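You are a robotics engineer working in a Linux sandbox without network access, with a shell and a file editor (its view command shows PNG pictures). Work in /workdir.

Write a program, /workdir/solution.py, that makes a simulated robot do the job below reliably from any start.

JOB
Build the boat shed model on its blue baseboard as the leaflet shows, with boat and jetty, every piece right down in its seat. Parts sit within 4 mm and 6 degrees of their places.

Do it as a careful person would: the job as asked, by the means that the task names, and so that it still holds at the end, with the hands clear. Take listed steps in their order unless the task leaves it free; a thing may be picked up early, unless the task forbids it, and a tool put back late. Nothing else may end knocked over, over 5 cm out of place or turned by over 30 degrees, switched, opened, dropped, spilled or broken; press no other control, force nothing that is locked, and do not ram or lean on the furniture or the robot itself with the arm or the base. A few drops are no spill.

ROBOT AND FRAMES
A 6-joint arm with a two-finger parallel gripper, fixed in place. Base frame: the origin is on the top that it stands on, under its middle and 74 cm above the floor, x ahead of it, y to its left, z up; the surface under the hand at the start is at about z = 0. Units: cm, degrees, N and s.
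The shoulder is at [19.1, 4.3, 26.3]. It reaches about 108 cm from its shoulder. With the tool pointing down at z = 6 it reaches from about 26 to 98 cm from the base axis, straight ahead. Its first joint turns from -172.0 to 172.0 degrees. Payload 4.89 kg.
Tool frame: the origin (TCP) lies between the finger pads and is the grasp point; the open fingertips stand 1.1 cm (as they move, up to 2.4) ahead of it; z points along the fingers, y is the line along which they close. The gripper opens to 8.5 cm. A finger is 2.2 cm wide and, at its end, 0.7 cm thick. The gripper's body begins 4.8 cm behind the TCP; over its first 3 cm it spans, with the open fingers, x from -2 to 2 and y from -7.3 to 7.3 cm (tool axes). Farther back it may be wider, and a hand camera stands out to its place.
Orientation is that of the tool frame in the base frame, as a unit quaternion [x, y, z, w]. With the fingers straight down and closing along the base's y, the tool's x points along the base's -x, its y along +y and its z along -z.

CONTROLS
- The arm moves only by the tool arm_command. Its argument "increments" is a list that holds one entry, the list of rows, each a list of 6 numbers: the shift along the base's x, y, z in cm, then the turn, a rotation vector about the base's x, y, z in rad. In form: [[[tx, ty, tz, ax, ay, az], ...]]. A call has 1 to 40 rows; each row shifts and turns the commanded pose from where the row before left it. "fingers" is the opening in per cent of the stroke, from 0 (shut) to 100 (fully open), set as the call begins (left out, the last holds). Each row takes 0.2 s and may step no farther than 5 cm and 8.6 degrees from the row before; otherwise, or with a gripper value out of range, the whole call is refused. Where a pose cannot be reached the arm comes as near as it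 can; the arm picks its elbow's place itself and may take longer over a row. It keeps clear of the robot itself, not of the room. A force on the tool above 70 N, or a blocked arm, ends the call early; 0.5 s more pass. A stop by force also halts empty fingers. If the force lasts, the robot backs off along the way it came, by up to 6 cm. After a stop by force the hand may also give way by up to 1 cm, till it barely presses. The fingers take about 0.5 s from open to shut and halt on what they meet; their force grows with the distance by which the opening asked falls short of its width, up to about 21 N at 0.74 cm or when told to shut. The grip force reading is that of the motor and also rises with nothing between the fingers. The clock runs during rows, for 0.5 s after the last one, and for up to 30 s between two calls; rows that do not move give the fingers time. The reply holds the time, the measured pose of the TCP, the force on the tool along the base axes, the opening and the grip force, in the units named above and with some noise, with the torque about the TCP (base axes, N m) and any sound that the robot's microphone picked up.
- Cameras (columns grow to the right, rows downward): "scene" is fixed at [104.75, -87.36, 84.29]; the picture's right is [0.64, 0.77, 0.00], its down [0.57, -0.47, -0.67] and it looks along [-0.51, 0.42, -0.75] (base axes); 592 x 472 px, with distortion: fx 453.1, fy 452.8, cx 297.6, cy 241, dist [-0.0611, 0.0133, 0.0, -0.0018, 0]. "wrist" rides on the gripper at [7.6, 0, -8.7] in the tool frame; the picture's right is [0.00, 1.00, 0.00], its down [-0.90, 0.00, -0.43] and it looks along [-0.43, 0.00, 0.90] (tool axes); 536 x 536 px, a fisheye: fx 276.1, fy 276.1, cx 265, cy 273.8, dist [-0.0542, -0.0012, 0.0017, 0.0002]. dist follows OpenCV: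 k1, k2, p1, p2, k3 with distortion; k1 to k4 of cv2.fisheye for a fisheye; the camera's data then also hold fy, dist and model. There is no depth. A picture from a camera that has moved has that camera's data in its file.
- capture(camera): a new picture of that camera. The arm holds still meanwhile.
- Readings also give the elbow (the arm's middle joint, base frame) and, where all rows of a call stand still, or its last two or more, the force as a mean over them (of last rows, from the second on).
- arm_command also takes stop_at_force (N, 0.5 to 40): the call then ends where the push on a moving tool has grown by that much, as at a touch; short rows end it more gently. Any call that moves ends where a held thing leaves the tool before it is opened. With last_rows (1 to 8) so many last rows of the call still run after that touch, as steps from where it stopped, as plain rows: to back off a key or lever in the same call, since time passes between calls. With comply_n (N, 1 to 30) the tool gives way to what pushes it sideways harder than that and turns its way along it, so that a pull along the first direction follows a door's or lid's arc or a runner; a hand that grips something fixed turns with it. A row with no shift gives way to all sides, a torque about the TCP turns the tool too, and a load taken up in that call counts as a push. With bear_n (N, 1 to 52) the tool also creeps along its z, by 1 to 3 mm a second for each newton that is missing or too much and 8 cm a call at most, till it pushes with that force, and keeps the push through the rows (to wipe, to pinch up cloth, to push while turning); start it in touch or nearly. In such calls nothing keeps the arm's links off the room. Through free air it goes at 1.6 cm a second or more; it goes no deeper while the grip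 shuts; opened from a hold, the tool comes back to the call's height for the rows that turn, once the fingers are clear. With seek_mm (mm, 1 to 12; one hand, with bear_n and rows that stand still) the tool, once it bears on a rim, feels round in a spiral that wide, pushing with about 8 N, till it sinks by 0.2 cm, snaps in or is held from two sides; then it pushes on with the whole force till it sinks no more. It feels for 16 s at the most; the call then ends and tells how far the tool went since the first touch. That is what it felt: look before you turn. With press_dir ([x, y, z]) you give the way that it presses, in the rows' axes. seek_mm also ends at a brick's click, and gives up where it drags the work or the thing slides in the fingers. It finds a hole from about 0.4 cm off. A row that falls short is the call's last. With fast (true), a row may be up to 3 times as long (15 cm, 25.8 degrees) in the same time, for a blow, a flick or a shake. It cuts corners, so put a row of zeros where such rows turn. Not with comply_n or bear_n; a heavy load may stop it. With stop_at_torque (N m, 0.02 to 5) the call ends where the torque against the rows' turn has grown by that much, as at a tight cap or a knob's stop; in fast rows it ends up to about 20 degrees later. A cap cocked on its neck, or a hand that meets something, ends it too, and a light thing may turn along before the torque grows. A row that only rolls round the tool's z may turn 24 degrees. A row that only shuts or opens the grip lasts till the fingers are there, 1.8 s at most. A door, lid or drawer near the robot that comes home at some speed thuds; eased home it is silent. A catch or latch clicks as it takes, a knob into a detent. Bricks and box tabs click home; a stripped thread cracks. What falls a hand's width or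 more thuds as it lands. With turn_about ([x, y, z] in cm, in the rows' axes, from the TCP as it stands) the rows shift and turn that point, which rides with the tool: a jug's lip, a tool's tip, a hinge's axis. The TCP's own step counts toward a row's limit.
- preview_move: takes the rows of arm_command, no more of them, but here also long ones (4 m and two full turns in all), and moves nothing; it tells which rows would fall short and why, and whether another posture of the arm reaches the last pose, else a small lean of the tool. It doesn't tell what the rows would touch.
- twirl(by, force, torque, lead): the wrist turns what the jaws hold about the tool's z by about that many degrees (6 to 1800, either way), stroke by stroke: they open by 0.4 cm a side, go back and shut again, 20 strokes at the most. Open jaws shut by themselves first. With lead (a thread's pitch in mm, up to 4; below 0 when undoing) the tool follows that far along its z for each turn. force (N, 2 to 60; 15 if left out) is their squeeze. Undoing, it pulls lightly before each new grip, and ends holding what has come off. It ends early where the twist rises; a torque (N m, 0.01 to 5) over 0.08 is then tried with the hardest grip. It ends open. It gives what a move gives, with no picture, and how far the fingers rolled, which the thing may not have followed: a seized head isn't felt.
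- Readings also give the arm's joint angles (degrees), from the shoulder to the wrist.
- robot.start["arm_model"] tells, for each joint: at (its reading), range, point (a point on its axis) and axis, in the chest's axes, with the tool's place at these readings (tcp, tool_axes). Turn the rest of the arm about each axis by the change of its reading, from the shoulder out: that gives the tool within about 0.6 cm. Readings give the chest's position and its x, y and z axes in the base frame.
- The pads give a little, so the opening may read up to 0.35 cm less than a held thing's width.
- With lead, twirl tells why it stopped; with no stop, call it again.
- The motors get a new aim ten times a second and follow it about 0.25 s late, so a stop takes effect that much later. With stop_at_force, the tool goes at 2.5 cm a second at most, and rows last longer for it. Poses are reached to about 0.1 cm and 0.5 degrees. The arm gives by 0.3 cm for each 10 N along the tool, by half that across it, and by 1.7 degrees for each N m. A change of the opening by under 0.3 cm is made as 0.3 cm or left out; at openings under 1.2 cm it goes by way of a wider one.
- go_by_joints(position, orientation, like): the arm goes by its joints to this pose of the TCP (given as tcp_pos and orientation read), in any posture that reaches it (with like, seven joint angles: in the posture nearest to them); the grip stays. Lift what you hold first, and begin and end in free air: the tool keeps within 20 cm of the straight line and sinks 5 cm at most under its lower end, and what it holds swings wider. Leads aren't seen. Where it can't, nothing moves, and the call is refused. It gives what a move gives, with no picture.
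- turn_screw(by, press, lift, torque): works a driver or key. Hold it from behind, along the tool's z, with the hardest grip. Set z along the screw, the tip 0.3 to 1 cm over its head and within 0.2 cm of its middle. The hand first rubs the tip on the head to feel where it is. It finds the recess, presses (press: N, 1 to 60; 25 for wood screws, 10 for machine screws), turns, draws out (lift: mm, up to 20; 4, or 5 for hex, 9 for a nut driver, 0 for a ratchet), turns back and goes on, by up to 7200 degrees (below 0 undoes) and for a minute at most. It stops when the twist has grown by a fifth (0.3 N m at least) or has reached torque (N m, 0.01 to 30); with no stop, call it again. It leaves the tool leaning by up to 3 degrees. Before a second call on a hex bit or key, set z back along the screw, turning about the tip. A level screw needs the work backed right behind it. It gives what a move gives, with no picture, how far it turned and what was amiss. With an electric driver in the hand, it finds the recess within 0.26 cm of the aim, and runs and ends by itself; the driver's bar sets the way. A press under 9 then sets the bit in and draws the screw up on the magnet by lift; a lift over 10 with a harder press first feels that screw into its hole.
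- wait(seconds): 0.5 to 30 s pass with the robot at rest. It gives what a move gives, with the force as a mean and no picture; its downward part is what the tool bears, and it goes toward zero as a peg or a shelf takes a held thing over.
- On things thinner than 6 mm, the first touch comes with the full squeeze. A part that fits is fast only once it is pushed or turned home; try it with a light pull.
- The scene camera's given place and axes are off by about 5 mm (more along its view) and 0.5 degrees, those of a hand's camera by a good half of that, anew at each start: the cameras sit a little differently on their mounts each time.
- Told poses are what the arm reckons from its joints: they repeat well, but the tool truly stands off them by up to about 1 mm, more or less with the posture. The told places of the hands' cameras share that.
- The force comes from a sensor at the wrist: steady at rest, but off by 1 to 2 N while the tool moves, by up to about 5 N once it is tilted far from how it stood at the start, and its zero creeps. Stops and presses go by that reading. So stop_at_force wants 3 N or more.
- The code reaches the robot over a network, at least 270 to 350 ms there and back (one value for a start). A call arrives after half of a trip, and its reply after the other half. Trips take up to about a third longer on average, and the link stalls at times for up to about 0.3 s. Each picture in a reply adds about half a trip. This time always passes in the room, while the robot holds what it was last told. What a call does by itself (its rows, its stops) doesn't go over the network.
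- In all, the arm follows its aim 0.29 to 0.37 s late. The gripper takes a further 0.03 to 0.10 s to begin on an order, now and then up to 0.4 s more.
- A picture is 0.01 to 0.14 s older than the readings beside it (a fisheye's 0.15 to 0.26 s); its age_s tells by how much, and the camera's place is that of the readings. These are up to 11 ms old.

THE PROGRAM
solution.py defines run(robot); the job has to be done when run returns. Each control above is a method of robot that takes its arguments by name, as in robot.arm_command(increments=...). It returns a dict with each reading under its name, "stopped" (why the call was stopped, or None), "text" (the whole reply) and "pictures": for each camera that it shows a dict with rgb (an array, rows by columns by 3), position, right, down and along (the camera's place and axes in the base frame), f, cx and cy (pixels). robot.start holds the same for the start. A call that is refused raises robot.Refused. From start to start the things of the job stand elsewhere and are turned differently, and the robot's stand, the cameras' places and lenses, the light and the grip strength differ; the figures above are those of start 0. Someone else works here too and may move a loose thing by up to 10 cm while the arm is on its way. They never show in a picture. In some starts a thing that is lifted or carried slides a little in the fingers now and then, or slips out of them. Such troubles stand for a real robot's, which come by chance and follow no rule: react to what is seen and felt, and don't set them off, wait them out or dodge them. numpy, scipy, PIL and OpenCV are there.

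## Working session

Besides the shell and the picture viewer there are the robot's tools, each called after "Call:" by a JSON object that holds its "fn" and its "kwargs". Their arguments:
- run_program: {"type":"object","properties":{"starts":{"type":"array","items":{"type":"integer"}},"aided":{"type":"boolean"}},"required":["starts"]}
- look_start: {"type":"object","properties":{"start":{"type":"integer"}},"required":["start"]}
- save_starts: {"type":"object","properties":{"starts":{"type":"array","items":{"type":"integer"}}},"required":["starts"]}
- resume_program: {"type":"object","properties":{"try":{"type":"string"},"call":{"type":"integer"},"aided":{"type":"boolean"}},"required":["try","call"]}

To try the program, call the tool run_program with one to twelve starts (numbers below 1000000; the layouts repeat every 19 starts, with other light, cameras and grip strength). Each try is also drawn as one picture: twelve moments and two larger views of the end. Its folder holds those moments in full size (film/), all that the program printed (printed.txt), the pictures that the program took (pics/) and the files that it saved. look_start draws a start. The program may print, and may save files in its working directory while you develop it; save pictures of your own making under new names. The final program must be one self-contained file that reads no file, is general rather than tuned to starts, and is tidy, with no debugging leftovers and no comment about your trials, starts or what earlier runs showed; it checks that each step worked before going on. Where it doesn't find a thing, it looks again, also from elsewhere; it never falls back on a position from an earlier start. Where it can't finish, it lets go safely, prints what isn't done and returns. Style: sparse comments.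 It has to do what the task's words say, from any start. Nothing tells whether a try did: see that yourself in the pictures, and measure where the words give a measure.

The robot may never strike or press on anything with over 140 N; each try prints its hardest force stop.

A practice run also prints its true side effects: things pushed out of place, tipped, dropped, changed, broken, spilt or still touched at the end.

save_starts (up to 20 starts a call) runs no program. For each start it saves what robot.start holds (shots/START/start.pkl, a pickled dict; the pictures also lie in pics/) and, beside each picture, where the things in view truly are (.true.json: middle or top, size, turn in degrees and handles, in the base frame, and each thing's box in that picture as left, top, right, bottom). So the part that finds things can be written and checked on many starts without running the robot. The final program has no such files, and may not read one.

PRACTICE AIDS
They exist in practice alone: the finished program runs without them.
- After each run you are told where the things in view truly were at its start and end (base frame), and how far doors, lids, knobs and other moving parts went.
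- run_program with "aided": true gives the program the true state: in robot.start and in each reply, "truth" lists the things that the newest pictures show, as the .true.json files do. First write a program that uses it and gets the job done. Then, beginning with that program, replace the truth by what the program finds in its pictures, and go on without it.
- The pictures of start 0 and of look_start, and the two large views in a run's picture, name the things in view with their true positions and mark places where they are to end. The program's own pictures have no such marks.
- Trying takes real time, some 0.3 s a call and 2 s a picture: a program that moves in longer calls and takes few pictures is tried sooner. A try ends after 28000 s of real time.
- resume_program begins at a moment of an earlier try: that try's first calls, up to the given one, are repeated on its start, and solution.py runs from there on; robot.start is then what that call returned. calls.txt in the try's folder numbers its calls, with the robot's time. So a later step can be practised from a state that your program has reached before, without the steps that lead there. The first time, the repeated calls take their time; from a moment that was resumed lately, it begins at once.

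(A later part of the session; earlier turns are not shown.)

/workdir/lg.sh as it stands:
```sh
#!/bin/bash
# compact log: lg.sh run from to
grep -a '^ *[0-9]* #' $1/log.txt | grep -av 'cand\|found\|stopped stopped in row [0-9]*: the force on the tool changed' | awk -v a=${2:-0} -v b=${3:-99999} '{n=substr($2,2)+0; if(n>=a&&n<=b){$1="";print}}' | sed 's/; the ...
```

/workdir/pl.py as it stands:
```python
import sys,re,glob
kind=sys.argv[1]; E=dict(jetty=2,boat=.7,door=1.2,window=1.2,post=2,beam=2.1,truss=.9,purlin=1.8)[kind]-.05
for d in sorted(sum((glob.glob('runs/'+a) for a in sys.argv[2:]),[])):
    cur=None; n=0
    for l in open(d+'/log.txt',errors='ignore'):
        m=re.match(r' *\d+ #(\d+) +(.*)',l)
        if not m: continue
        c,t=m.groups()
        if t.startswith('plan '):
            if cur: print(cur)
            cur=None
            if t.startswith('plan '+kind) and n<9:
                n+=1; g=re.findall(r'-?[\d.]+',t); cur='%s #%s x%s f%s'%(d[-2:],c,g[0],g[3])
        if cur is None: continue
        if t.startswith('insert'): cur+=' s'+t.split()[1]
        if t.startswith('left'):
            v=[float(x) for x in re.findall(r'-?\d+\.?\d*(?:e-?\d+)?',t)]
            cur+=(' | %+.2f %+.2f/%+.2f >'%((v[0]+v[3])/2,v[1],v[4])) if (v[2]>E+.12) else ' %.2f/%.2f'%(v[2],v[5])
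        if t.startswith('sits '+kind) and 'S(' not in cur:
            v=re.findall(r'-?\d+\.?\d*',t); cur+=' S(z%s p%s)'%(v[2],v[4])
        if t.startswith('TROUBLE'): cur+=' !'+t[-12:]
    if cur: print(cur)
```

```bash
cd /workdir; ./lg.sh runs/022_start64 38 110 200 | head -40; grep -a "cand jetty" runs/022_start64/log.txt | cut -c1-150 | head; ./lg.sh runs/022_start75 38 62 170 | head -30; python3 pl.py purlin '022*' | cut -c1-200
```

```text
 #39 plan jetty ((1.8, 0, 3.4), 0, 36, 0, 0) 5.40 False
 #42 refit jetty [0.15 0.05 0.02 | yaw -0.1 tilt 0.2 -0.0] 0.80 252 [0.48 0.82 0.53 0.73 0.45 0.72]
 #45 gripped 3.20 [0. 0.2 1.1] [-0.01 -0.03 -0.00 | yaw 0.0 tilt -0.2 -0.1]
 #46 places [(np.float64(0.6), 0), (np.float64(0.2), 0), (np.float64(0.4), 0), (np.float64(0.6), 0), (np.float64(0.8), 0), (np.float64(0.8), 0), (np.float64(0.6), 0), (np.float64(0.4), 0), (np.float64
 #48 aim reset 11.85 20.38
 #48 stopped stopped in row 6: the held thing left the tool
 #48 TROUBLE the jetty slipped out of the fingers
 126 #38   cand jetty [79.47 -74.39 0.08 | yaw 111.0 tilt 0.0 -0.0] 0.77 947 [0.81 0.66] 0.99 1.28
 156 #42   cand jetty [79.37 -74.27 0.10 | yaw 110.9 tilt -0.0 0.2] 0.80 252 [0.48 0.82] 0.88 1.14
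 204 #60   cand jetty [84.42 -66.20 3.71 | yaw 112.1 tilt -11.4 -4.9] 0.55 1814 [0.53 0.51] 0.52 0.91
 325 #96   cand jetty [49.91 -110.18 8.85 | yaw -91.9 tilt -25.8 36.7] 0.57 695 [0.73 0.51] 0.96 0.95
 325 #96   cand jetty [49.21 -110.47 7.51 | yaw -97.4 tilt -22.1 42.0] 0.56 557 [0.69 0.45] 0.91 0.93
 325 #96   cand jetty [49.49 -110.83 8.38 | yaw -92.5 tilt -21.2 37.0] 0.54 710 [0.7  0.51] 0.93 0.90
 325 #96   cand jetty [50.01 -110.90 8.08 | yaw 93.2 tilt -16.8 43.0] 0.47 583 [0.56 0.4 ] 0.99 0.78
 325 #96   cand jetty [47.18 -108.80 7.73 | yaw 63.8 tilt 43.7 15.3] 0.47 864 [0.46 0.48] 0.97 0.78
 563 #171   cand jetty [51.11 -109.39 8.80 | yaw -78.1 tilt -22.3 43.9] 0.58 657 [0.68 0.55] 0.99 0.96
 563 #171   cand jetty [49.25 -110.83 7.75 | yaw 78.6 tilt -20.4 44.5] 0.52 541 [0.66 0.45] 0.98 0.87
 #39 plan jetty ((0, 0, 3.4), 180, 18, 0, 0) 5.40 False
 #42 refit jetty [0.09 0.08 0.02 | yaw 0.2 tilt -0.0 -0.0] 1.00 160 [1. 1. 1. 1. 1. 1.]
 #45 gripped 3.19 [-0.2 -0.2 0.3] [0.03 0.01 0.03 | yaw 0.5 tilt 0.0 -0.1]
 #46 places [(np.float64(0.8), 0), (np.float64(0.7), 0), (np.float64(0.0), 0), (np.float64(0.1), 0), (np.float64(0.3), 0), (np.float64(0.8), 0), (np.float64(0.1), 0), (np
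 #49 truth-est [0.06 0.04 0.21] tilt 0 0.29
 #49 measured [ 0.11 0.05 0.05 0.31 -0.51 -0.3 ] 0.99 108
 #51 TROUBLE LEANT the forearm leant on something, up to 12 N
 #51 staged [0.18 -0.07 0.23 | yaw -0.5 tilt -0.5 0.3] [22.62 -76.23 -0.10 | yaw -90.0 tilt 0.0 0.0] stopped in row 20: the force on the tool changed by as much as was as
 #52 TROUBLE LEANT the forearm leant on something, up to 10 N
 #53 TROUBLE LEANT the forearm leant on something, up to 10 N
 #54 plan jetty ((0, 0, 3.4), 180, 0, 0, 0) 5.40 True
 #57 refit jetty [0.21 -0.06 0.08 | yaw -0.7 tilt -0.1 0.0] 0.82 176 [0.52 1. 0.96 1. 0.57 0.97]
 #60 gripped 3.19 [ 0.1 -0.2 0.3] [-0.03 -0.04 0.13 | yaw 0.3 tilt 0.1 0.2]
 #61 insert 0 0.00
57 #414 x-5.5 f180 s16 | +0.02 -0.14/-0.10 > -0.01/-0.05 -0.01/-0.05 -0.08/-0.13 S(z-0.01 p0.2)
57 #450 x-2.6 f0 s17 | +0.01 +0.14/+0.09 > -0.05/-0.07 -0.05/-0.07 -0.11/-0.13 S(z0.02 p0.3)
57 #487 x-2.6 f180 s18 ! the fingers S(z0.06 p0.0)
57 #529 x-4 f180 !where it was
57 #555 x-2.6 f180 s18 | -0.08 +0.01/-0.06 > -0.01/-0.05 -0.01/-0.05 0.05/0.02 S(z0.00 p0.0)
58 #440 x2.6 f0 s16 | -0.07 -0.16/-0.09 > 0.18/0.18 0.16/0.19 -0.20/-0.13 S(z-0.42 p0.0)
58 #483 x-2.6 f0 s17 | -0.08 +0.05/+0.11 > 1.32/1.27 0.08/-0.11 0.03/-0.11 S(z0.00 p0.1)
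58 #526 x-2.6 f0 !where it was
58 #547 x2.6 f180 s18 | -0.01 +0.00/+0.03 > 0.21/0.19 0.21/0.19 -0.02/-0.04 S(z0.00 p0.0)
62 #451 x-7 f180 s16 | -0.05 -0.20/-0.13 > 0.03/-0.03 0.03/-0.03 0.03/-0.05 S(z0.02 p0.5)
62 #487 x-2.6 f180 s17 | -0.06 +0.14/+0.02 > 1.47/1.38 0.15/0.27 0.16/0.24 | -0.02 +0.15/+0.12 > 0.06/0.21 0.06/0.21 0.16/0.31 | -0.07 +0.01/+0.07 > 0.13/0.25 0.07/0.24 0.19/0.36 | -0.01 +0.23/+0.20 >
62 #565 x-7 f180 s18 | -0.06 +0.03/+0.04 > 0.05/-0.01 0.05/-0.01 0.05/-0.03 S(z0.00 p0.2)
63 #449 x0. f2.5
63 #467 x2.6 f0 s16 | -0.01 -0.07/-0.15 > 0.01/-0.09 0.01/-0.09 -0.04/-0.14 S(z-0.01 p0.0)
63 #505 x-2.6 f180 s17 | +0.01 +0.09/+0.10 > 0.07/0.01 0.07/0.01 0.03/-0.02 S(z0.00 p0.0)
63 #542 x-4 f180 s18 | +0.01 -0.03/+0.04 > -0.01/-0.01 -0.01/-0.01 0.02/0.02 S(z0.01 p0.3)
65 #428 x-2.6 f180 s16 | -0.01 -0.13/-0.18 > -0.06/-0.08 -0.06/-0.08 -0.17/-0.20 S(z-0.01 p-0.0)
65 #465 x0. f-2.5
65 #483 x2.6 f0 s17 | -0.07 +0.06/+0.10 > 0.08/0.03 0.08/0.03 0.07/0.06 S(z-0.07 p-0.4)
65 #520 x-2.6 f0 s18 | -0.08 -0.07/+0.01 > 0.14/0.14 0.14/0.14 -0.08/-0.11 S(z-0.00 p0.5)
69 #434 x-2.6 f180 s16 | -0.01 -0.17/-0.08 > -0.02/-0.02 -0.02/-0.02 -0.37/-0.34 S(z-0.37 p0.2)
69 #477 x-7 f180 s17 | +0.01 +0.08/+0.08 > 0.08/0.00 0.08/0.00 0.06/-0.02 S(z0.03 p0.1)
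69 #516 x-7 f180 s18 | +0.05 -0.02/-0.02 > 0.13/0.05 0.13/0.05 0.07/-0.02 S(z-0.03 p0.3)
70 #465 x-2.6 f180 s16 | -0.01 -0.09/-0.17 > 0.14/0.08 0.14/0.08 -0.08/-0.15 S(z-0.01 p-0.0)
70 #506 x-4 f0 s17 | +0.05 +0.05/+0.03 > 0.48/0.46 0.47/0.45 0.44/0.44 | -0.00 +0.11/+0.08 > 0.51/0.50 0.34/0.42 0.21/0.26 | -0.06 +0.23/+0.19 > 1.43/1.42 -0.05/-0.00 -0.11/-0.04 S(z-0.01 p-0.0)
70 #561 x2.6 f0 s18 | -0.01 -0.00/-0.03 > 0.10/0.10 0.10/0.10 0.05/0.02 S(z-0.00 p-0.0)
71 #504 x2.6 f0 s16 | -0.01 -0.14/-0.11 > 0.08/0.06 0.08/0.06 -0.05/-0.07 S(z-0.11 p-0.1)
71 #545 x-2.6 f180 s17 | +0.04 +0.11/+0.12 > 1.42/1.45 0.07/0.06 0.16/-0.40 S(z0.02 p0.1)
71 #584 x-2.6 f180 s18 | -0.03 +0.02/-0.01 > 0.21/0.19 0.20/0.21 0.21/0.22 S(z-0.00 p0.0)
73 #483 x-5.5 f180 s16 | -0.03 -0.16/-0.12 > -0.32/-0.12 -0.32/-0.12 -0.32/-0.08 S(z-0.15 p-0.2)
73 #523 x-2.6 f180 s17 | -0.00 +0.11/+0.04 > 1.41/1.41 0.01/0.01 0.01/-0.03 S(z0.00 p-0.1)
73 #562 x-2.6 f180 s18 | -0.08 +0.03/-0.02 > 0.07/0.04 0.07/0.04 0.06/0.05 S(z0.00 p-0.2)
75 #444 x-2.6 f180 s16 | +0.02 -0.17/-0.11 > 0.24/0.31 0.23/0.30 -0.00/0.04 | -0.01 -0.14/-0.22 > 0.14/0.22 0.14/0.22 -0.06/-0.02 S(z-0.00 p0.0)
75 #495 x-4 f180 !where it was
75 #521 x-2.6 f180 s17 | +0.00 +0.05/+0.08 > 1.35/1.40 -0.05/0.04 -0.04/0.04 S(z-0.00 p0.0)
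75 #557 x-2.6 f180 s18 | -0.05 -0.06/-0.07 > 0.20/0.27 0.20/0.27 0.23/0.30 | -0.01 -0.04/-0.04 > 0.10/0.19 0.10/0.19 0.21/0.29 | -0.05 -0.07/-0.09 > 0.91/0.87 0.37/0.50 0.29/0.47 | -0.05 +0.08/+0.05 >
```

View /workdir/runs/022_start64/film.png

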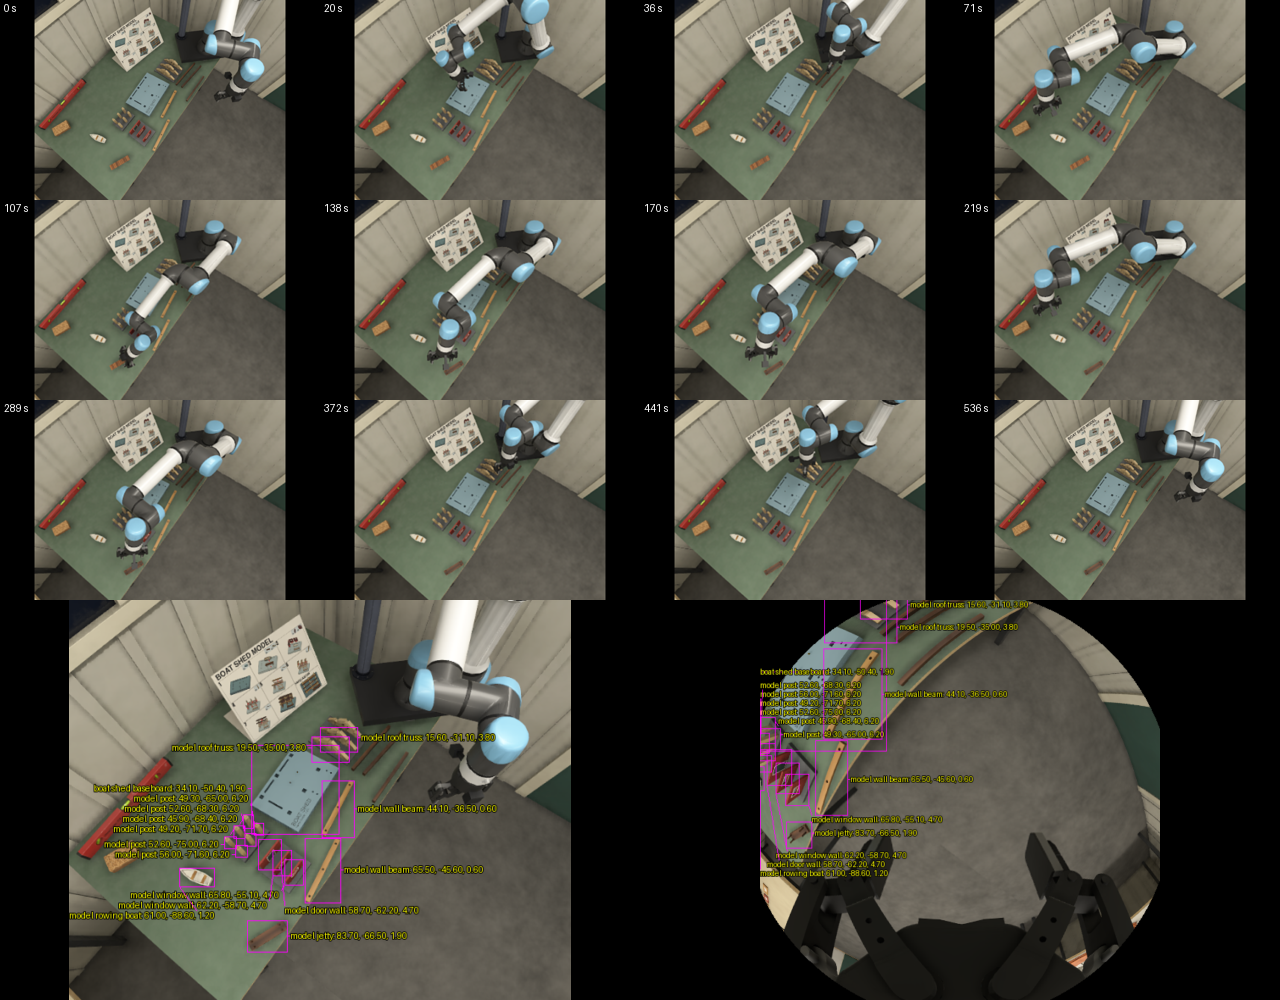

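```bash
cd /workdir && ls && wc -l src/*.py && cp -r src src_bak4 && cat build.sh && cat src/a_geom.py src/b_parts.py
```

```text
__pycache__
build.sh
cam.py
crop.py
dev.py
exp
grid.py
hv.py
kin.py
lg.sh
lib0.py
mkres.py
mont.py
pics
pl.py
runs
shots
solution.py
src
src_bak1
src_bak2
src_bak3
st.py
start0
t1.py
t10.py
t11.py
t12.py
t13.py
t14.py
t15.py
t16.py
t17.py
t18.py
t19.py
t2.py
t20.py
t21.py
t22.py
t23.py
t24.py
t25.py
t26.py
t27.py
t28.py
t29.py
t3.py
t30.py
t31.py
t32.py
t33.py
t34.py
t35.py
t36.py
t37.py
t38.py
t39.py
t4.py
t40.py
t41.py
t42.py
t43.py
t44.py
t45.py
t46.py
t47.py
t48.py
t49.py
t5.py
t6.py
t7.py
t8.py
t9.py
tmp
  201 src/a_geom.py
   84 src/b_parts.py
  370 src/c_view.py
  254 src/d_arm.py
  183 src/e_kit.py
  707 src/f_job.py
 1799 total
#!/bin/bash
# ./build.sh [exp files] : dev build with logging ; ./build.sh final : stripped build
cd /workdir
if [ "$1" = final ]; then cat src/*.py | grep -v '#D$' > solution.py; else cat src/*.py exp/dbg.py $@ > solution.py; fi
python3 -m py_compile solution.py
import collections
import contextlib
import copy
import functools
import itertools

import cv2
import numpy as np
from scipy import ndimage
from scipy.spatial import ConvexHull, cKDTree
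from scipy.spatial.distance import cdist
from scipy.spatial.transform import Rotation

EX, EY, EZ = np.eye(3)


# ---------------------------------------------------------------- frames

def frame(rot=None, pos=(0, 0, 0)):
    m = np.eye(4)
    if rot is not None:
        m[:3, :3] = rot
    m[:3, 3] = pos
    return m


def spin(vec):
    return Rotation.from_rotvec(vec).as_matrix()


def rotvec(rot):
    return Rotation.from_matrix(rot[:3, :3]).as_rotvec()


def at(x=0.0, y=0.0, z=0.0, yaw=0.0):
    return frame(spin(EZ * np.radians(yaw)), (x, y, z))


def turned(axis, deg):
    return frame(spin(axis * np.radians(deg)))


def swing(a, b):
    """The shortest turn from one direction to another."""
    axis = np.cross(a, b)
    return frame(spin(unit(axis + 1e-9 * EX) * np.arctan2(np.linalg.norm(axis), a @ b)))


def about(point, turn):
    return at(*point) @ turn @ inv(at(*point))


def inv(m):
    return frame(m[:3, :3].T, -m[:3, :3].T @ m[:3, 3])


def apply(m, pts):
    return np.asarray(pts, float) @ m[:3, :3].T + m[:3, 3]


def unit(v):
    return v / (np.linalg.norm(v, axis=-1, keepdims=True) + 1e-12)


def wrap(deg, period=360.0):
    return (deg + period / 2) % period - period / 2


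def heading(v):
    return np.degrees(np.arctan2(v[1], v[0]))


def yaw_of(m):
    return heading(m[:3, 0])


def tilt_of(m):
    return np.degrees(np.arccos(np.clip(m[2, 2], -1, 1)))


def shifted(m, d):
    return frame(m[:3, :3], m[:3, 3] + d)


def raised(m, z):
    return shifted(m, EZ * (z - m[2, 3]))


def apart(a, b):
    return np.linalg.norm(a[:3, 3] - b[:3, 3]), np.degrees(np.linalg.norm(rotvec(inv(a) @ b)))


# ---------------------------------------------------------------- shapes

def box(x0, x1, y0, y1, z0, z1):
    return np.array(list(itertools.product((x0, x1), (y0, y1), (z0, z1))), float)


def slab(outline, axis, lo, hi):
    return np.array([np.insert(np.array(p, float), axis, h) for p in outline for h in (lo, hi)])


def rect(x, y, dx, dy, z):
    return [(x + a * dx / 2, y + b * dy / 2, z) for a, b in ((-1, -1), (1, -1), (1, 1), (-1, 1))]


def ring(x, y, r, z, n=12):
    r = r / np.cos(np.pi / n)
    return [(x + r * np.cos(a), y + r * np.sin(a), z) for a in np.arange(n) * 2 * np.pi / n]


def along(a, b, step):
    a, b = np.array(a, float), np.array(b, float)
    length = np.linalg.norm(b - a)
    n = max(1, int(round(length / step)))
    s = 0.5 + (np.arange(n) + 0.5 - n / 2) / n * max(0.0, 1 - 0.1 / length)
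    return a + s[:, None] * (b - a), np.tile(unit(b - a), (n, 1))


def skin(solids, step=0.6):
    """Points spread over the faces of convex solids."""
    pts = []
    for solid in solids:
        for tri in solid[ConvexHull(solid).simplices]:
            n = int(np.linalg.norm(tri - tri[[1, 2, 0]], axis=1).max() / step) + 1
            mix = [(i, j, n - i - j) for i in range(n + 1) for j in range(n + 1 - i)]
            pts.append(np.array(mix) @ tri / n)
    pts = np.vstack(pts)
    thinned = pts[np.unique(np.rint(pts / (step * 0.8)), axis=0, return_index=True)[1]]
    return np.vstack([thinned, *solids])


class Shape:
    """Convex solids, upright rods and outlines drawn on faces, with points along their edges."""
    colour = None

    def __init__(self, solids, rods=(), loops=(), step=0.3, creases=True):
        rod_solids = [np.array(ring(x, y, r * 0.9, z0, 8) + ring(x, y, r * 0.9, z1, 8))
                      for x, y, r, z0, z1 in rods]
        hulls = [ConvexHull(s) for s in list(solids) + rod_solids]
        planes = [np.unique(h.equations.round(6) + 0.0, axis=0) for h in hulls]
        most = max(map(len, planes))
        self.planes = np.array([p[np.arange(most) % len(p)] for p in planes])
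        self.solids = [h.points for h in hulls]
        self.corners = np.vstack(self.solids)
        self.lo, self.hi = self.corners.min(0), self.corners.max(0)
        self.middle, self.size = (self.lo + self.hi) / 2, self.hi - self.lo
        rows = [np.zeros((0, 10))]
        for hull in hulls[:len(solids) if creases else 0]:
            for pts, tan in self._edges(hull, step):
                rows.append(np.c_[pts, tan, np.zeros((len(pts), 4))][self._is_crease(pts, tan[0])])
        for loop in loops:
            face = unit(np.cross(np.subtract(loop[1], loop[0]), np.subtract(loop[2], loop[0])))
            for a, b in zip(loop, loop[1:] + loop[:1]):
                pts, tan = along(a, b, step)
                rows.append(np.c_[pts, tan, np.tile(np.r_[face, 0], (len(pts), 1))])
        for x, y, r, z0, z1 in rods:
            pts, tan = along((x, y, z0), (x, y, z1), step / 2)
            rows += [np.c_[pts, tan, np.tile((0, 0, 0, side), (len(pts), 1))] for side in (r, -r)]
        self.edge = np.repeat(np.arange(len(rows)), [len(r) for r in rows])
        rows = np.vstack(rows)
        self.pts, self.tan, self.face, self.radius = rows[:, :3], rows[:, 3:6], rows[:, 6:9], rows[:, 9]

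    @staticmethod
    def _edges(hull, step):
        for i, (face, others) in enumerate(zip(hull.simplices, hull.neighbors)):
            for k, j in enumerate(others):
                if j > i and hull.equations[i, :3] @ hull.equations[j, :3] < 0.94:
                    yield along(*hull.points[np.delete(face, k)], step)

    def _is_crease(self, pts, tan):
        a = unit(np.cross(tan, EX if abs(tan[0]) < 0.7 else EY))
        ang = (np.arange(36) + 0.5) * np.pi / 18
        around = 0.02 * (np.cos(ang)[:, None] * a + np.sin(ang)[:, None] * np.cross(tan, a))
        inside = self.depth((pts[:, None] + around).reshape(-1, 3)) > -1e-4
        return inside.reshape(len(pts), -1).mean(1) < 0.45

    def skin(self):
        return skin(self.solids)

    def moved(self, m):
        other = copy.copy(self)
        normals = self.planes[..., :3] @ m[:3, :3].T
        other.planes = np.dstack([normals, self.planes[..., 3] - normals @ m[:3, 3]])
        other.pts, other.tan, other.face = apply(m, self.pts), self.tan @ m[:3, :3].T, self.face @ m[:3, :3].T
        return other

    def depth(self, pts):
        return -(pts @ self.planes[..., :3].transpose(0, 2, 1) + self.planes[:, None, :, 3]).max(2).min(0)

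    def hides(self, pts, eye, grow):
        """Which of the points lie behind this shape, grown by a margin, as seen from the eye."""
        normals, offsets = self.planes[..., :3], self.planes[..., 3] - grow
        start = (normals @ eye + offsets)[:, None]
        slope = (pts - eye) @ normals.transpose(0, 2, 1)
        slope[np.abs(slope) < 1e-9] = 1e-9
        t = -start / slope
        enter = np.where(slope < 0, t, 0).max(2)
        leave = np.where(slope > 0, t, 1).min(2)
        return (np.maximum(enter, 0) < np.minimum(leave, 1)).any(0)


# ---------------------------------------------------------------- the kit
# Each part's origin is under its middle, x along its length. The baseboard's is on its top face.

SOCKETS = [(x, y) for y in (8.5, -3.5) for x in (-10, 0, 10)]
BOARD = Shape([box(-14.5, 14.5, -10, 10, -3, 0)], creases=False, loops=(
    [rect(0, 0, 29, 20, 0)]
    + [rect(x, y, 1.48, 1.48, 0) for x, y in SOCKETS]
    + [rect(-5, 8.5, 6.08, 0.68, 0), rect(5, 8.5, 6.08, 0.68, 0), rect(-10, 2.5, 0.68, 6.08, 0)]
    + [ring(x, y, 0.35, 0, 8) for x in (1.2, 11.2) for y in (-6.5, -8.3)]))
POST = Shape([box(-0.7, 0.7, -0.7, 0.7, 0, 9.5)], rods=[(0, 0, 0.34, 9.5, 11.35)], step=0.15)
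BEAM = Shape([box(-11.8, 11.8, -0.9, 0.9, 0, 1.2)], loops=[ring(x, 0, 0.38, 1.2) for x in (-10, 0, 10)], step=0.25)


def wall(half, trim):
    x, z0, z1 = trim
    return Shape([box(-half, half, -0.3, 0.3, 1.2, 8.4), box(-3, 3, -0.3, 0.3, 0, 1.3)],
                 loops=[[(-x, y, z0), (x, y, z0), (x, y, z1), (-x, y, z1)] for y in (-0.33, 0.33)], step=0.15)


def truss():
    def roof(x):
        return 1.2 + 0.7 * (8.5 - x)
    half = [[(8.5, 1.2), (5.25, roof(5.25)), (5.25, 1.37), (5.5, 1.2)],
            [(5.5, 1.2), (5.5, 3.0), (3.95, 3.0), (3.95, 2.28)],
            [(3.95, 2.28), (3.95, roof(3.95)), (0.65, roof(0.65)), (0.65, 4.6)]]
    solids = [box(-8.5, 8.5, -0.7, 0.7, 0, 1.2), box(-0.65, 0.65, -0.7, 0.7, 1.2, 5.8)]
    solids += [slab([(s * x, z) for x, z in part], 1, -0.7, 0.7) for part in half for s in (-1, 1)]
    return Shape(solids, step=0.25)


def purlin():
    feet = [(-12.5, -10.75), (-9.25, -0.75), (0.75, 9.25), (10.75, 12.5)]
    return Shape([box(-12.5, 12.5, -0.6, 0.6, 0.4, 1.9)] + [box(a, b, -0.6, 0.6, 0, 0.5) for a, b in feet], step=0.25)


def boat():
    def around(side, z):
        return [(x, y, z) for x, y in side] + [(x, -y, z) for x, y in side[-2::-1]]
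    rim = around([(-5.95, 1.4), (-2.95, 1.9), (0.65, 1.9), (3.55, 1.15), (5.95, 0)], 2.3)
    well = around([(-5.65, 1.15), (-2.93, 1.6), (0.61, 1.6), (3.45, 0.87), (5.25, 0)], 2.3)
    band = around([(-5.95, 1.34), (-2.95, 1.82), (0.65, 1.82), (3.32, 1.1), (5.53, 0)], 0.8)
    keel = around([(-5.95, 1.31), (-2.95, 1.78), (0.65, 1.78), (3.19, 1.08), (5.3, 0)], 0)
    return Shape([np.array(rim + keel)], loops=[rim, well, band, keel], creases=False, step=0.2)


WINDOW_WALL, DOOR_WALL = wall(4.1, (1.95, 4.1, 6.85)), wall(5.1, (1.85, 1.25, 7.2))
TRUSS, PURLIN, BOAT = truss(), purlin(), boat()
JETTY = Shape([box(-6.45, 6.45, -1.6, 1.6, 3.0, 3.8)],
              rods=[(x, y, 0.3, 0.1, 3.0) for x in (-5, 5) for y in (-0.9, 0.9)], step=0.2)


# ---------------------------------------------------------------- the robot's stand and hand

STAND = Shape([box(-15.5, 15.3, -22, 22, 7, 10)], creases=False)


def tip_ahead(gap):
    return np.sqrt(5.7 ** 2 - (gap / 2 - 0.6) ** 2) - 3.3


def hand_solids(gap):
    g, tip = gap / 2, tip_ahead(gap)
    solids = [box(-1.6, 1.6, -4.2, 4.2, -9, -5.3), box(-3.75, 3.75, -4.2, 4.2, -14, -8)]
    for s in (-1, 1):
        outer = [(g + 0.15, tip - 4.0), (g + 2.9, tip - 4.0), (max(g + 3.2, 5.9), tip - 7.2), (4, -9), (g + 0.15, -6)]
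        inner = [(g + 0.1, tip - 5.3), (g + 1.4, tip - 4.9), (2, -9), (0.6, -9), (0.6, -6.5)]
        solids += [box(-1.1, 1.1, s * (g + 0.02), s * (g + 0.7), tip - 4.0, tip),
                   box(-0.8, 0.8, s * (g + 0.7), s * (g + 1.45), tip - 4.0, tip - 0.65),
                   slab([(s * y, z) for y, z in outer], 0, -1.4, 1.4),
                   slab([(s * y, z) for y, z in inner], 0, -1.95, 1.95)]
    return solids


@functools.lru_cache(maxsize=None)
def hand_shape(gap):
    return Shape(hand_solids(gap), creases=False)


@functools.lru_cache(maxsize=None)
def hand_skin(gap):
    fittings = [box(3.5, 9.8, -1.6, 1.6, -12, -8.1), box(-7.2, -3.5, -2, 2, -13.5, -8.3)]
    return skin(hand_solids(gap) + fittings)
```

```bash
cd /workdir && cat src/c_view.py
```

```text
# ---------------------------------------------------------------- cameras and edge fitting

def match(tint, colour):
    lo, hi = np.float32(colour).T
    beyond = np.maximum(np.maximum(lo - tint, tint - hi), 0) / np.float32([0.03, 0.03, 0.12])
    return np.exp(-0.5 * (beyond ** 2).sum(-1))


class View:
    def __init__(self, pic, mount=None, blockers=()):
        u, _, vt = np.linalg.svd(np.array([pic["right"], pic["down"], pic["along"]], float).T)
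        self.told = frame(u @ vt, pic["position"])
        self.mount = np.eye(4) if mount is None else mount
        self.focal = np.array([pic["f"], pic.get("fy", pic["f"])])
        self.centre = np.array([pic["cx"], pic["cy"]])
        self.dist = np.array(pic.get("dist", np.zeros(5)), float)
        self.fisheye = pic.get("model") == "fisheye"
        self.img = np.asarray(pic["rgb"], np.float32)
        self.size = np.array(self.img.shape[1::-1])
        self.blockers = list(blockers)

    @property
    def pose(self):
        return self.told @ self.mount

    def project(self, pts):
        q = apply(inv(self.pose), pts)
        k = self.dist
        if self.fisheye:
            r = np.hypot(q[..., 0], q[..., 1]) + 1e-9
            t = np.minimum(np.arctan2(r, q[..., 2]), 1.5)
            t2 = t * t
            xy = q[..., :2] * (t * (1 + t2 * (k[0] + t2 * (k[1] + t2 * (k[2] + t2 * k[3])))) / r)[..., None]
        else:
            a, b = (np.clip(q[..., i] / np.maximum(q[..., 2], 1e-3), -1.2, 1.2) for i in (0, 1))
            r2 = a * a + b * b
            g = 1 + r2 * (k[0] + r2 * (k[1] + r2 * k[4]))
            xy = np.stack([a * g + 2 * k[2] * a * b + k[3] * (r2 + 2 * a * a),
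                           b * g + k[2] * (r2 + 2 * b * b) + 2 * k[3] * a * b], -1)
        return xy * self.focal + self.centre

    def shows(self, uv, margin=6):
        ok = ((uv > margin) & (uv < self.size - 1 - margin)).all(-1)
        if self.fisheye:
            ok &= np.linalg.norm(uv - self.centre, axis=-1) < self.size[0] / 2 - 8 - margin
        return ok

    @staticmethod
    def sample(uv, img):
        uv = uv.astype(np.float32)
        return cv2.remap(img, uv[..., 0], uv[..., 1], cv2.INTER_LINEAR, borderMode=cv2.BORDER_REPLICATE)

    def light(self):
        """The picture in linear light, where blur leaves an edge in its place."""
        return (self.img / 255) ** 2.2

    def tint(self):
        """Log red/green, log blue/green and log brightness, each relative to the green table top."""
        log = np.log(cv2.GaussianBlur(self.img, (0, 0), 0.6) + 4)
        tint = np.dstack([log[..., 0] - log[..., 1], log[..., 2] - log[..., 1], log[..., 1]])
        green = (tint[..., 0] + tint[..., 1] < -0.22) & (tint[..., 0] < 0) & (tint[..., 1] < -0.04) & (tint[..., 2] > 3.7)
        return tint - (np.median(tint[green], 0) if green.sum() > 500 else np.float32([-0.12, -0.19, 4.7]))

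    def clear(self):
        """1 where the picture shows the room, 0 on the hand and outside the lens."""
        uv = np.stack(np.meshgrid(*map(np.arange, self.size)), -1)
        clear = self.shows(uv, 1).astype(np.uint8)
        for shape, pose in self.blockers:
            for solid in shape.solids:
                rim = np.vstack([np.linspace(a, b, 5) for a, b in itertools.combinations(solid, 2)])
                cv2.fillConvexPoly(clear, cv2.convexHull(self.project(apply(pose, rim)).astype(np.int32)), 0)
        return cv2.erode(clear, np.ones((7, 7), np.uint8)).astype(np.float32)

    def share(self, colour, pts, others):
        """How many of the points are in sight, and how many of these show the colour."""
        uv = self.project(pts)[None]
        seen = (self.shows(uv) & (self.sample(uv, self.clear) > 0.9))[0] & ~self.hidden(pts, others, 0.05)
        return seen.sum(), match(self.sample(uv, self.tint)[0], colour)[seen].sum()

    def hidden(self, pts, bodies, grow):
        eye, out = self.pose[:3, 3], np.zeros(len(pts), bool)
        rays = unit(pts - eye)
        for shape, pose in bodies:
            middle = apply(pose, shape.middle) - eye
            near = middle @ middle - (rays @ middle) ** 2 < (np.linalg.norm(shape.size) / 2 + 0.3) ** 2
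            if near.any():
                back = inv(pose)
                out[near] |= shape.hides(apply(back, pts[near]), apply(back, eye), grow)
        return out

    def without(self, bodies):
        """The same view with these bodies blanked out."""
        other = copy.copy(self)
        other.blockers = self.blockers + bodies
        other.__dict__.pop("clear", None)
        return other


class Edges:
    """The visible edge points of a shape in one view, each with the picture's contrast across it."""
    STEP = 0.5

    def __init__(self, view, shape, pose, others=(), reach=4.0):
        self.view = view
        eye = apply(inv(pose), view.pose[:3, 3])
        side = unit(np.cross(shape.tan, shape.pts - eye))
        local = shape.pts + side * shape.radius[:, None]
        keep = view.shows(view.project(apply(pose, local)))
        ray = unit(local - eye)
        keep &= np.abs((ray * shape.tan).sum(1)) < 0.985
        keep &= np.abs((ray * shape.face).sum(1)) >= 0.12 * np.linalg.norm(shape.face, axis=1)
        keep[keep] = ~shape.hides(local[keep], eye, -0.004)
        keep[keep] = ~view.hidden(apply(pose, local[keep]), view.blockers, 0.12)
        keep[keep] = ~view.hidden(apply(pose, local[keep]), others, -0.01)
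        self.local, edge = local[keep], shape.edge[keep]
        self.count = len(self.local)
        if not self.count:
            return
        pts = apply(pose, self.local)
        # The points of one edge share their error, far ones blur together and low ones merge with their shadow.
        self.vote = np.where(pts[:, 2] < 0.5, 0.15, 1) / (1 + np.bincount(edge)[edge] / 5)
        self.vote /= 1 + (np.linalg.norm(self.local - eye, axis=1) / 42) ** 6
        self.uv = view.project(pts)
        tan = unit(view.project(pts + 0.01 * shape.tan[keep] @ pose[:3, :3].T) - self.uv)
        self.normal = tan[:, ::-1] * (1, -1)
        self.half = int(reach / self.STEP) + 6
        across = np.arange(-self.half, self.half + 1)[None, :, None] * self.STEP * self.normal[:, None]
        strip = sum(view.sample((self.uv + s * tan)[:, None] + across, view.light) for s in (-1.2, 0, 1.2)) / 3
        slope = ndimage.gaussian_filter1d(strip, 1.3, axis=1, order=1) / self.STEP
        grey = slope.mean(2, keepdims=True)
        self.contrast = np.sqrt(grey[..., 0] ** 2 + 1.5 * ((slope - grey) ** 2).sum(2))
        light = ndimage.gaussian_filter1d(strip.mean(2), 3, axis=1) + 0.004
        self.merit = self.contrast * 116 / light ** 0.545
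        if shape.colour is not None:
            own = match(view.sample(self.uv[:, None] + across, view.tint), shape.colour)
            self.merit *= 0.3 + 0.7 * ndimage.gaussian_filter1d(ndimage.maximum_filter1d(own, 11, axis=1), 1, axis=1)
        self.strength = np.tanh(self.merit / (255 * (light ** 0.455).mean(1, keepdims=True) + 30) * 22)

    def rows(self, pose):
        """Points in the base frame, their shift across the edge in pixels, and its gradient."""
        pts = apply(pose, self.local)
        uv = self.view.project(pts)
        grad = np.stack([((self.view.project(pts + 0.01 * e) - uv) * self.normal).sum(1) for e in np.eye(3)], 1)
        return pts, ((uv - self.uv) * self.normal).sum(1), grad * 100

    def peaks(self, shift, window):
        """The strongest edge near each predicted place: its shift and a weight."""
        c = self.contrast
        offsets = np.arange(-self.half, self.half + 1) * self.STEP
        is_peak = np.zeros(c.shape, bool)
        is_peak[:, 1:-1] = (c[:, 1:-1] > c[:, :-2]) & (c[:, 1:-1] >= c[:, 2:])
        off = (offsets - shift[:, None]) / window
        merit = np.where(is_peak & (np.abs(off) < 1), self.merit * (1 - 0.7 * off ** 2), 0)
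        k = np.clip(merit.argmax(1), 1, c.shape[1] - 2)
        i = np.arange(len(k))
        a, b, d = c[i, k - 1], c[i, k], c[i, k + 1]
        fine = np.clip(0.5 * (a - d) / np.minimum(a - 2 * b + d, -1e-6), -0.5, 0.5)
        weight = np.where(merit[i, k] > 0, np.clip(self.strength[i, k] * 1.5 - 0.3, 0, 1), 0)
        return offsets[k] + fine * self.STEP, weight


def twist_rows(pts, grad, pose):
    return np.c_[grad @ pose[:3, :3], np.cross(pts - pose[:3, 3], grad) @ pose[:3, :3]]


def nudged(pose, step):
    return pose @ frame(spin(step[3:]), step[:3])


def offset(base, pose):
    d = inv(base) @ pose
    return np.r_[d[:3, 3], rotvec(d)]


def spreads(sigma):
    return np.maximum(np.r_[sigma[:3], np.radians(sigma[3:])], 1e-5)


def robust(err, scale):
    return np.clip(1 - (err / scale) ** 2, 0, 1) ** 2


def search(views, shape, pose, span, others=()):
    """Best match of the edges among poses within the span (cm and degrees, in the shape's axes)."""
    span = spreads(span)
    arm = np.linalg.norm(shape.pts, axis=1).max()
    near = min(np.linalg.norm(v.pose[:3, 3] - pose[:3, 3]) / v.focal[0] for v in views)
    reach = min(45.0, (np.linalg.norm(span[:3]) + arm * np.linalg.norm(span[3:])) / near + 2)
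    sets = [e for e in (Edges(v, shape, pose, others, reach) for v in views) if e.count]
    if not sets:
        return pose
    jac = np.vstack([twist_rows(*e.rows(pose)[::2], pose) for e in sets]) / Edges.STEP
    strength = np.vstack([e.strength for e in sets])
    votes = np.cumsum(np.concatenate([e.vote for e in sets]))
    pick = np.searchsorted(votes, np.linspace(0, votes[-1], min(2 * len(jac), 400)))
    jac, strength, half = jac[pick], strength[pick], sets[0].half
    strength = strength - 0.5 * ndimage.uniform_filter1d(strength, 17, axis=1)
    rng = np.random.default_rng(0)
    steps = np.vstack([np.zeros(6), rng.uniform(-1, 1, (3000, 6)) * span])
    for blur in (2.5, 1.5, 0.8, 0.5):
        smooth = ndimage.gaussian_filter1d(strength, blur, axis=1)
        k = np.clip(np.rint(steps @ jac.T).astype(int) + half, 0, 2 * half)
        merit = smooth[np.arange(len(jac)), k].mean(1) - 0.004 * ((steps / span) ** 2).sum(1)
        best = steps[np.argsort(-merit)[:30]]
        jitter = np.minimum(span / 3, blur / np.sqrt((jac ** 2).mean(0) + 1e-9))
        steps = np.vstack([best, np.repeat(best, 30, 0) + rng.normal(size=(900, 6)) * jitter])
    return nudged(pose, best[0])


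class Fit:
    """A shape's pose fitted to the edges in some views, held to a prior by sigma (cm and degrees)."""

    def __init__(self, views, shape, pose, sigma, others=(), span=None, pivot=None):
        local = np.eye(4) if pivot is None else inv(pivot) @ pose
        shape, pose = shape.moved(local), pose @ inv(local)
        prior, stiff = pose, 1 / spreads(sigma) ** 2
        if span is not None:
            pose = search(views, shape, pose, span, others)
        self.count, self.score, self.evidence, self.support = 0, 0.0, 0.0, np.zeros(6)
        for windows in ((2.5, 2.0, 1.5), (1.5, 1.2, 1.2)):
            sets = [e for e in (Edges(v, shape, pose, others) for v in views) if e.count]
            for window in windows if sets else ():
                jac, err, weight = [], [], []
                for e in sets:
                    pts, shift, grad = e.rows(pose)
                    found, w = e.peaks(shift, window)
                    jac.append(twist_rows(pts, grad, pose))
                    err.append(found - shift)
                    weight.append(w)
                jac, err, weight = np.vstack(jac), np.concatenate(err), np.concatenate(weight)
                vote, step = np.concatenate([e.vote for e in sets]), np.zeros(6)
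                for _ in range(3):
                    w = vote * weight * robust(err - jac @ step, window) / 0.4 ** 2
                    info = jac.T @ (jac * w[:, None]) + np.diag(stiff)
                    step = np.linalg.solve(info, jac.T @ (w * err) - stiff * offset(prior, pose))
                pose = nudged(pose, step)
                agree = np.minimum(2 * weight, 1) * (np.abs(err - jac @ step) < 0.8)
                self.count, self.score, self.evidence = len(err), agree @ vote / vote.sum(), (agree - 0.55) @ vote
                self.support = (agree * vote) @ jac ** 2 / (vote @ jac ** 2 + 1e-9)
        self.pose = pose @ local


def calibrate(views, shape, pose, mount):
    """Fits the hand camera's mount and a level shape's pose together. The mount is changed in place."""
    stiff = 1 / np.r_[spreads((9, 9, 0.3, 0.1, 0.1, 9)), spreads((0.5, 0.5, 0.8, 0.7, 0.7, 0.7))] ** 2
    first = pose
    for turn in range(4):
        sets = []
        for v in views:
            own = pose if turn else Fit([v], shape, pose, (1, 1, 0.5, 0.6, 0.6, 2), span=(0.8, 0.8, 0.5, 0, 0, 1.5)).pose
            e = Edges(v, shape, own)
            if e.count:
                sets.append((e, *e.peaks(np.zeros(e.count), 1.5)))
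        for k in range(4):
            jac, err, weight = [], [], []
            for e, found, w in sets:
                pts, shift, grad = e.rows(pose)
                jac.append(np.c_[twist_rows(pts, grad, pose), -twist_rows(pts, grad, e.view.pose)])
                err.append(found - shift)
                weight.append(w)
            jac, err, weight = np.vstack(jac), np.concatenate(err), np.concatenate(weight)
            w = weight * (robust(err, 1.5) if turn or k > 1 else 1) / 0.6 ** 2
            pull = np.r_[offset(first, pose), offset(np.eye(4), mount)]
            step = np.linalg.solve(jac.T @ (jac * w[:, None]) + np.diag(stiff), jac.T @ (w * err) - stiff * pull)
            pose = nudged(pose, step[:6])
            mount[:] = nudged(mount, step[6:])
    return pose, float(np.sqrt((w * err ** 2).sum() / w.sum()))


def around(pos, radius):
    return pos[:2] - radius, pos[:2] + radius


def grid_over(area, step):
    return np.stack(np.meshgrid(*(np.arange(lo, hi, step) for lo, hi in zip(*area))), -1)


def colour_maps(views, colour, grid, levels):
    """For each height and each place of the grid: how well the views agree that the colour is there."""
    layers = [np.dstack([match(v.tint, colour) * v.clear, v.clear]) for v in views]
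    maps = []
    for z in levels:
        pts = np.dstack([grid, np.full(grid.shape[:2], z)])
        total = 0
        for view, layer in zip(views, layers):
            uv = view.project(pts)
            weight = view.shows(uv, 1) * (30 / np.linalg.norm(pts - view.pose[:3, 3], axis=2)) ** 2
            total = total + view.sample(uv, layer) * weight[..., None]
        maps.append(((total[..., 0] + 0.002) / (total[..., 1] + 0.008)) ** 2)
    return np.float32(maps)


def spot(views, marks, area, count, period=180, step=0.25, spacing=2.0):
    """Places (merit, x, y, yaw) in the area where each set of marks (colour, points) falls on its colour."""
    grid = grid_over(area, step)
    radius = max(np.linalg.norm(pts[:, :2], axis=1).max() for _, pts in marks)
    pad, sets = int(radius / step) + 2, []
    for colour, pts in marks:
        levels, level_of = np.unique(pts[:, 2].round(1), return_inverse=True)
        maps = np.pad(colour_maps(views, colour, grid, levels), ((0, 0), (pad, pad), (pad, pad)))
        sets.append((pts, level_of, maps))
    own, level_of, maps = sets[0]
    near = ndimage.maximum_filter(maps[level_of[0]], int(2 * np.linalg.norm(own[0, :2]) / step) + 7)
    rows, cols = np.nonzero(near[pad:-pad, pad:-pad] > 0.15)
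    if not len(rows):
        return []
    flat = (rows + pad) * maps.shape[2] + cols + pad
    best, best_yaw = np.zeros(len(flat)), np.zeros(len(flat))
    for yaw in np.arange(0, period, np.degrees(1.5 * step / radius) if radius > 1 else period):
        merit = 1
        for pts, level_of, maps in sets:
            cells = np.rint(apply(at(yaw=yaw), pts)[:, :2] / step).astype(int)
            hops = (level_of * maps.shape[1] + cells[:, 1]) * maps.shape[2] + cells[:, 0]
            merit = merit * sum(maps.ravel()[flat + hop] for hop in hops) / len(hops)
        best_yaw[merit > best] = yaw
        best = np.maximum(best, merit)
    xy, found = grid[rows, cols], []
    while len(found) < count and best.max() > 0.15:
        top = best.max()
        tied = np.flatnonzero((best > top - 0.02) & (np.linalg.norm(xy - xy[best.argmax()], axis=1) < spacing))
        k = tied[np.linalg.norm(xy[tied] - xy[tied].mean(0), axis=1).argmin()]
        found.append((float(top), *xy[k], best_yaw[k]))
        local = apply(inv(at(*xy[k], 0, best_yaw[k])), np.c_[xy, np.zeros(len(xy))])
        best[(np.abs(local[:, :2]) < np.abs(own[:, :2]).max(0) + spacing / 2).all(1)] = 0
        best[tied] = 0
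    return found


def tumble(views, colour, pts, stances, area, top, step):
    """Poses at any slant that put the points into a patch of the colour. Half the search starts from the stances."""
    grid = grid_over(area, step)
    volume = np.pad(colour_maps(views, colour, grid, np.arange(0, top, step)).T, 1)
    origin, rng = np.r_[area[0], 0] - step, np.random.default_rng(0)
    seeds = np.argwhere(volume > 0.35) * step + origin
    if not len(seeds):
        return
    middle, n = pts.mean(0), 20000
    pts = pts - middle
    rots = np.vstack([Rotation.random(n, rng).as_matrix(),
                      spin(np.outer(rng.uniform(0, 2 * np.pi, n), EZ)) @ rng.choice(stances, n)])
    places = rng.choice(seeds, 2 * n) - np.einsum("nij,nj->ni", rots, rng.choice(pts, 2 * n))

    def merit(rots, places, blur):
        cells = np.rint((pts @ rots.swapaxes(-1, -2) + places[..., None, :] - origin) / step).astype(int)
        flat = np.ravel_multi_index(tuple(np.moveaxis(cells, -1, 0)), volume.shape, "clip")
        return blurred[blur].ravel()[flat].mean(-1)

    blurred = {blur: ndimage.gaussian_filter(volume, blur / step) for blur in (0.6, 0.3, 0.15)}
    best = np.argsort(-merit(rots, places, 0.6))[:200]
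    rots, places, each = rots[best], places[best], np.arange(200)
    levers = np.linalg.norm(np.cross(pts[:, None], np.eye(3)), axis=2).max(0)
    for blur in np.repeat(list(blurred), 6):
        steps = rng.normal(size=(200, 40, 6)) * blur * rng.uniform(0, 2, (200, 40, 6)) ** 2
        steps[:, 0] = 0
        new_rots = rots[:, None] @ spin((steps[..., 3:] / levers).reshape(-1, 3)).reshape(200, 40, 3, 3)
        new_places = places[:, None] + steps[..., :3] @ rots.swapaxes(1, 2)
        merits = merit(new_rots, new_places, blur)
        best = merits.argmax(1)
        rots, places, merits = new_rots[each, best], new_places[each, best], merits[each, best]
    clouds = []
    for k in np.argsort(-merits):
        cloud = pts @ rots[k].T + places[k]
        if merits[k] > 0.15 and all(cdist(cloud, other).min(1).max() > 1.6 for other in clouds):
            clouds.append(cloud)
            yield frame(rots[k], places[k] - rots[k] @ middle)
```

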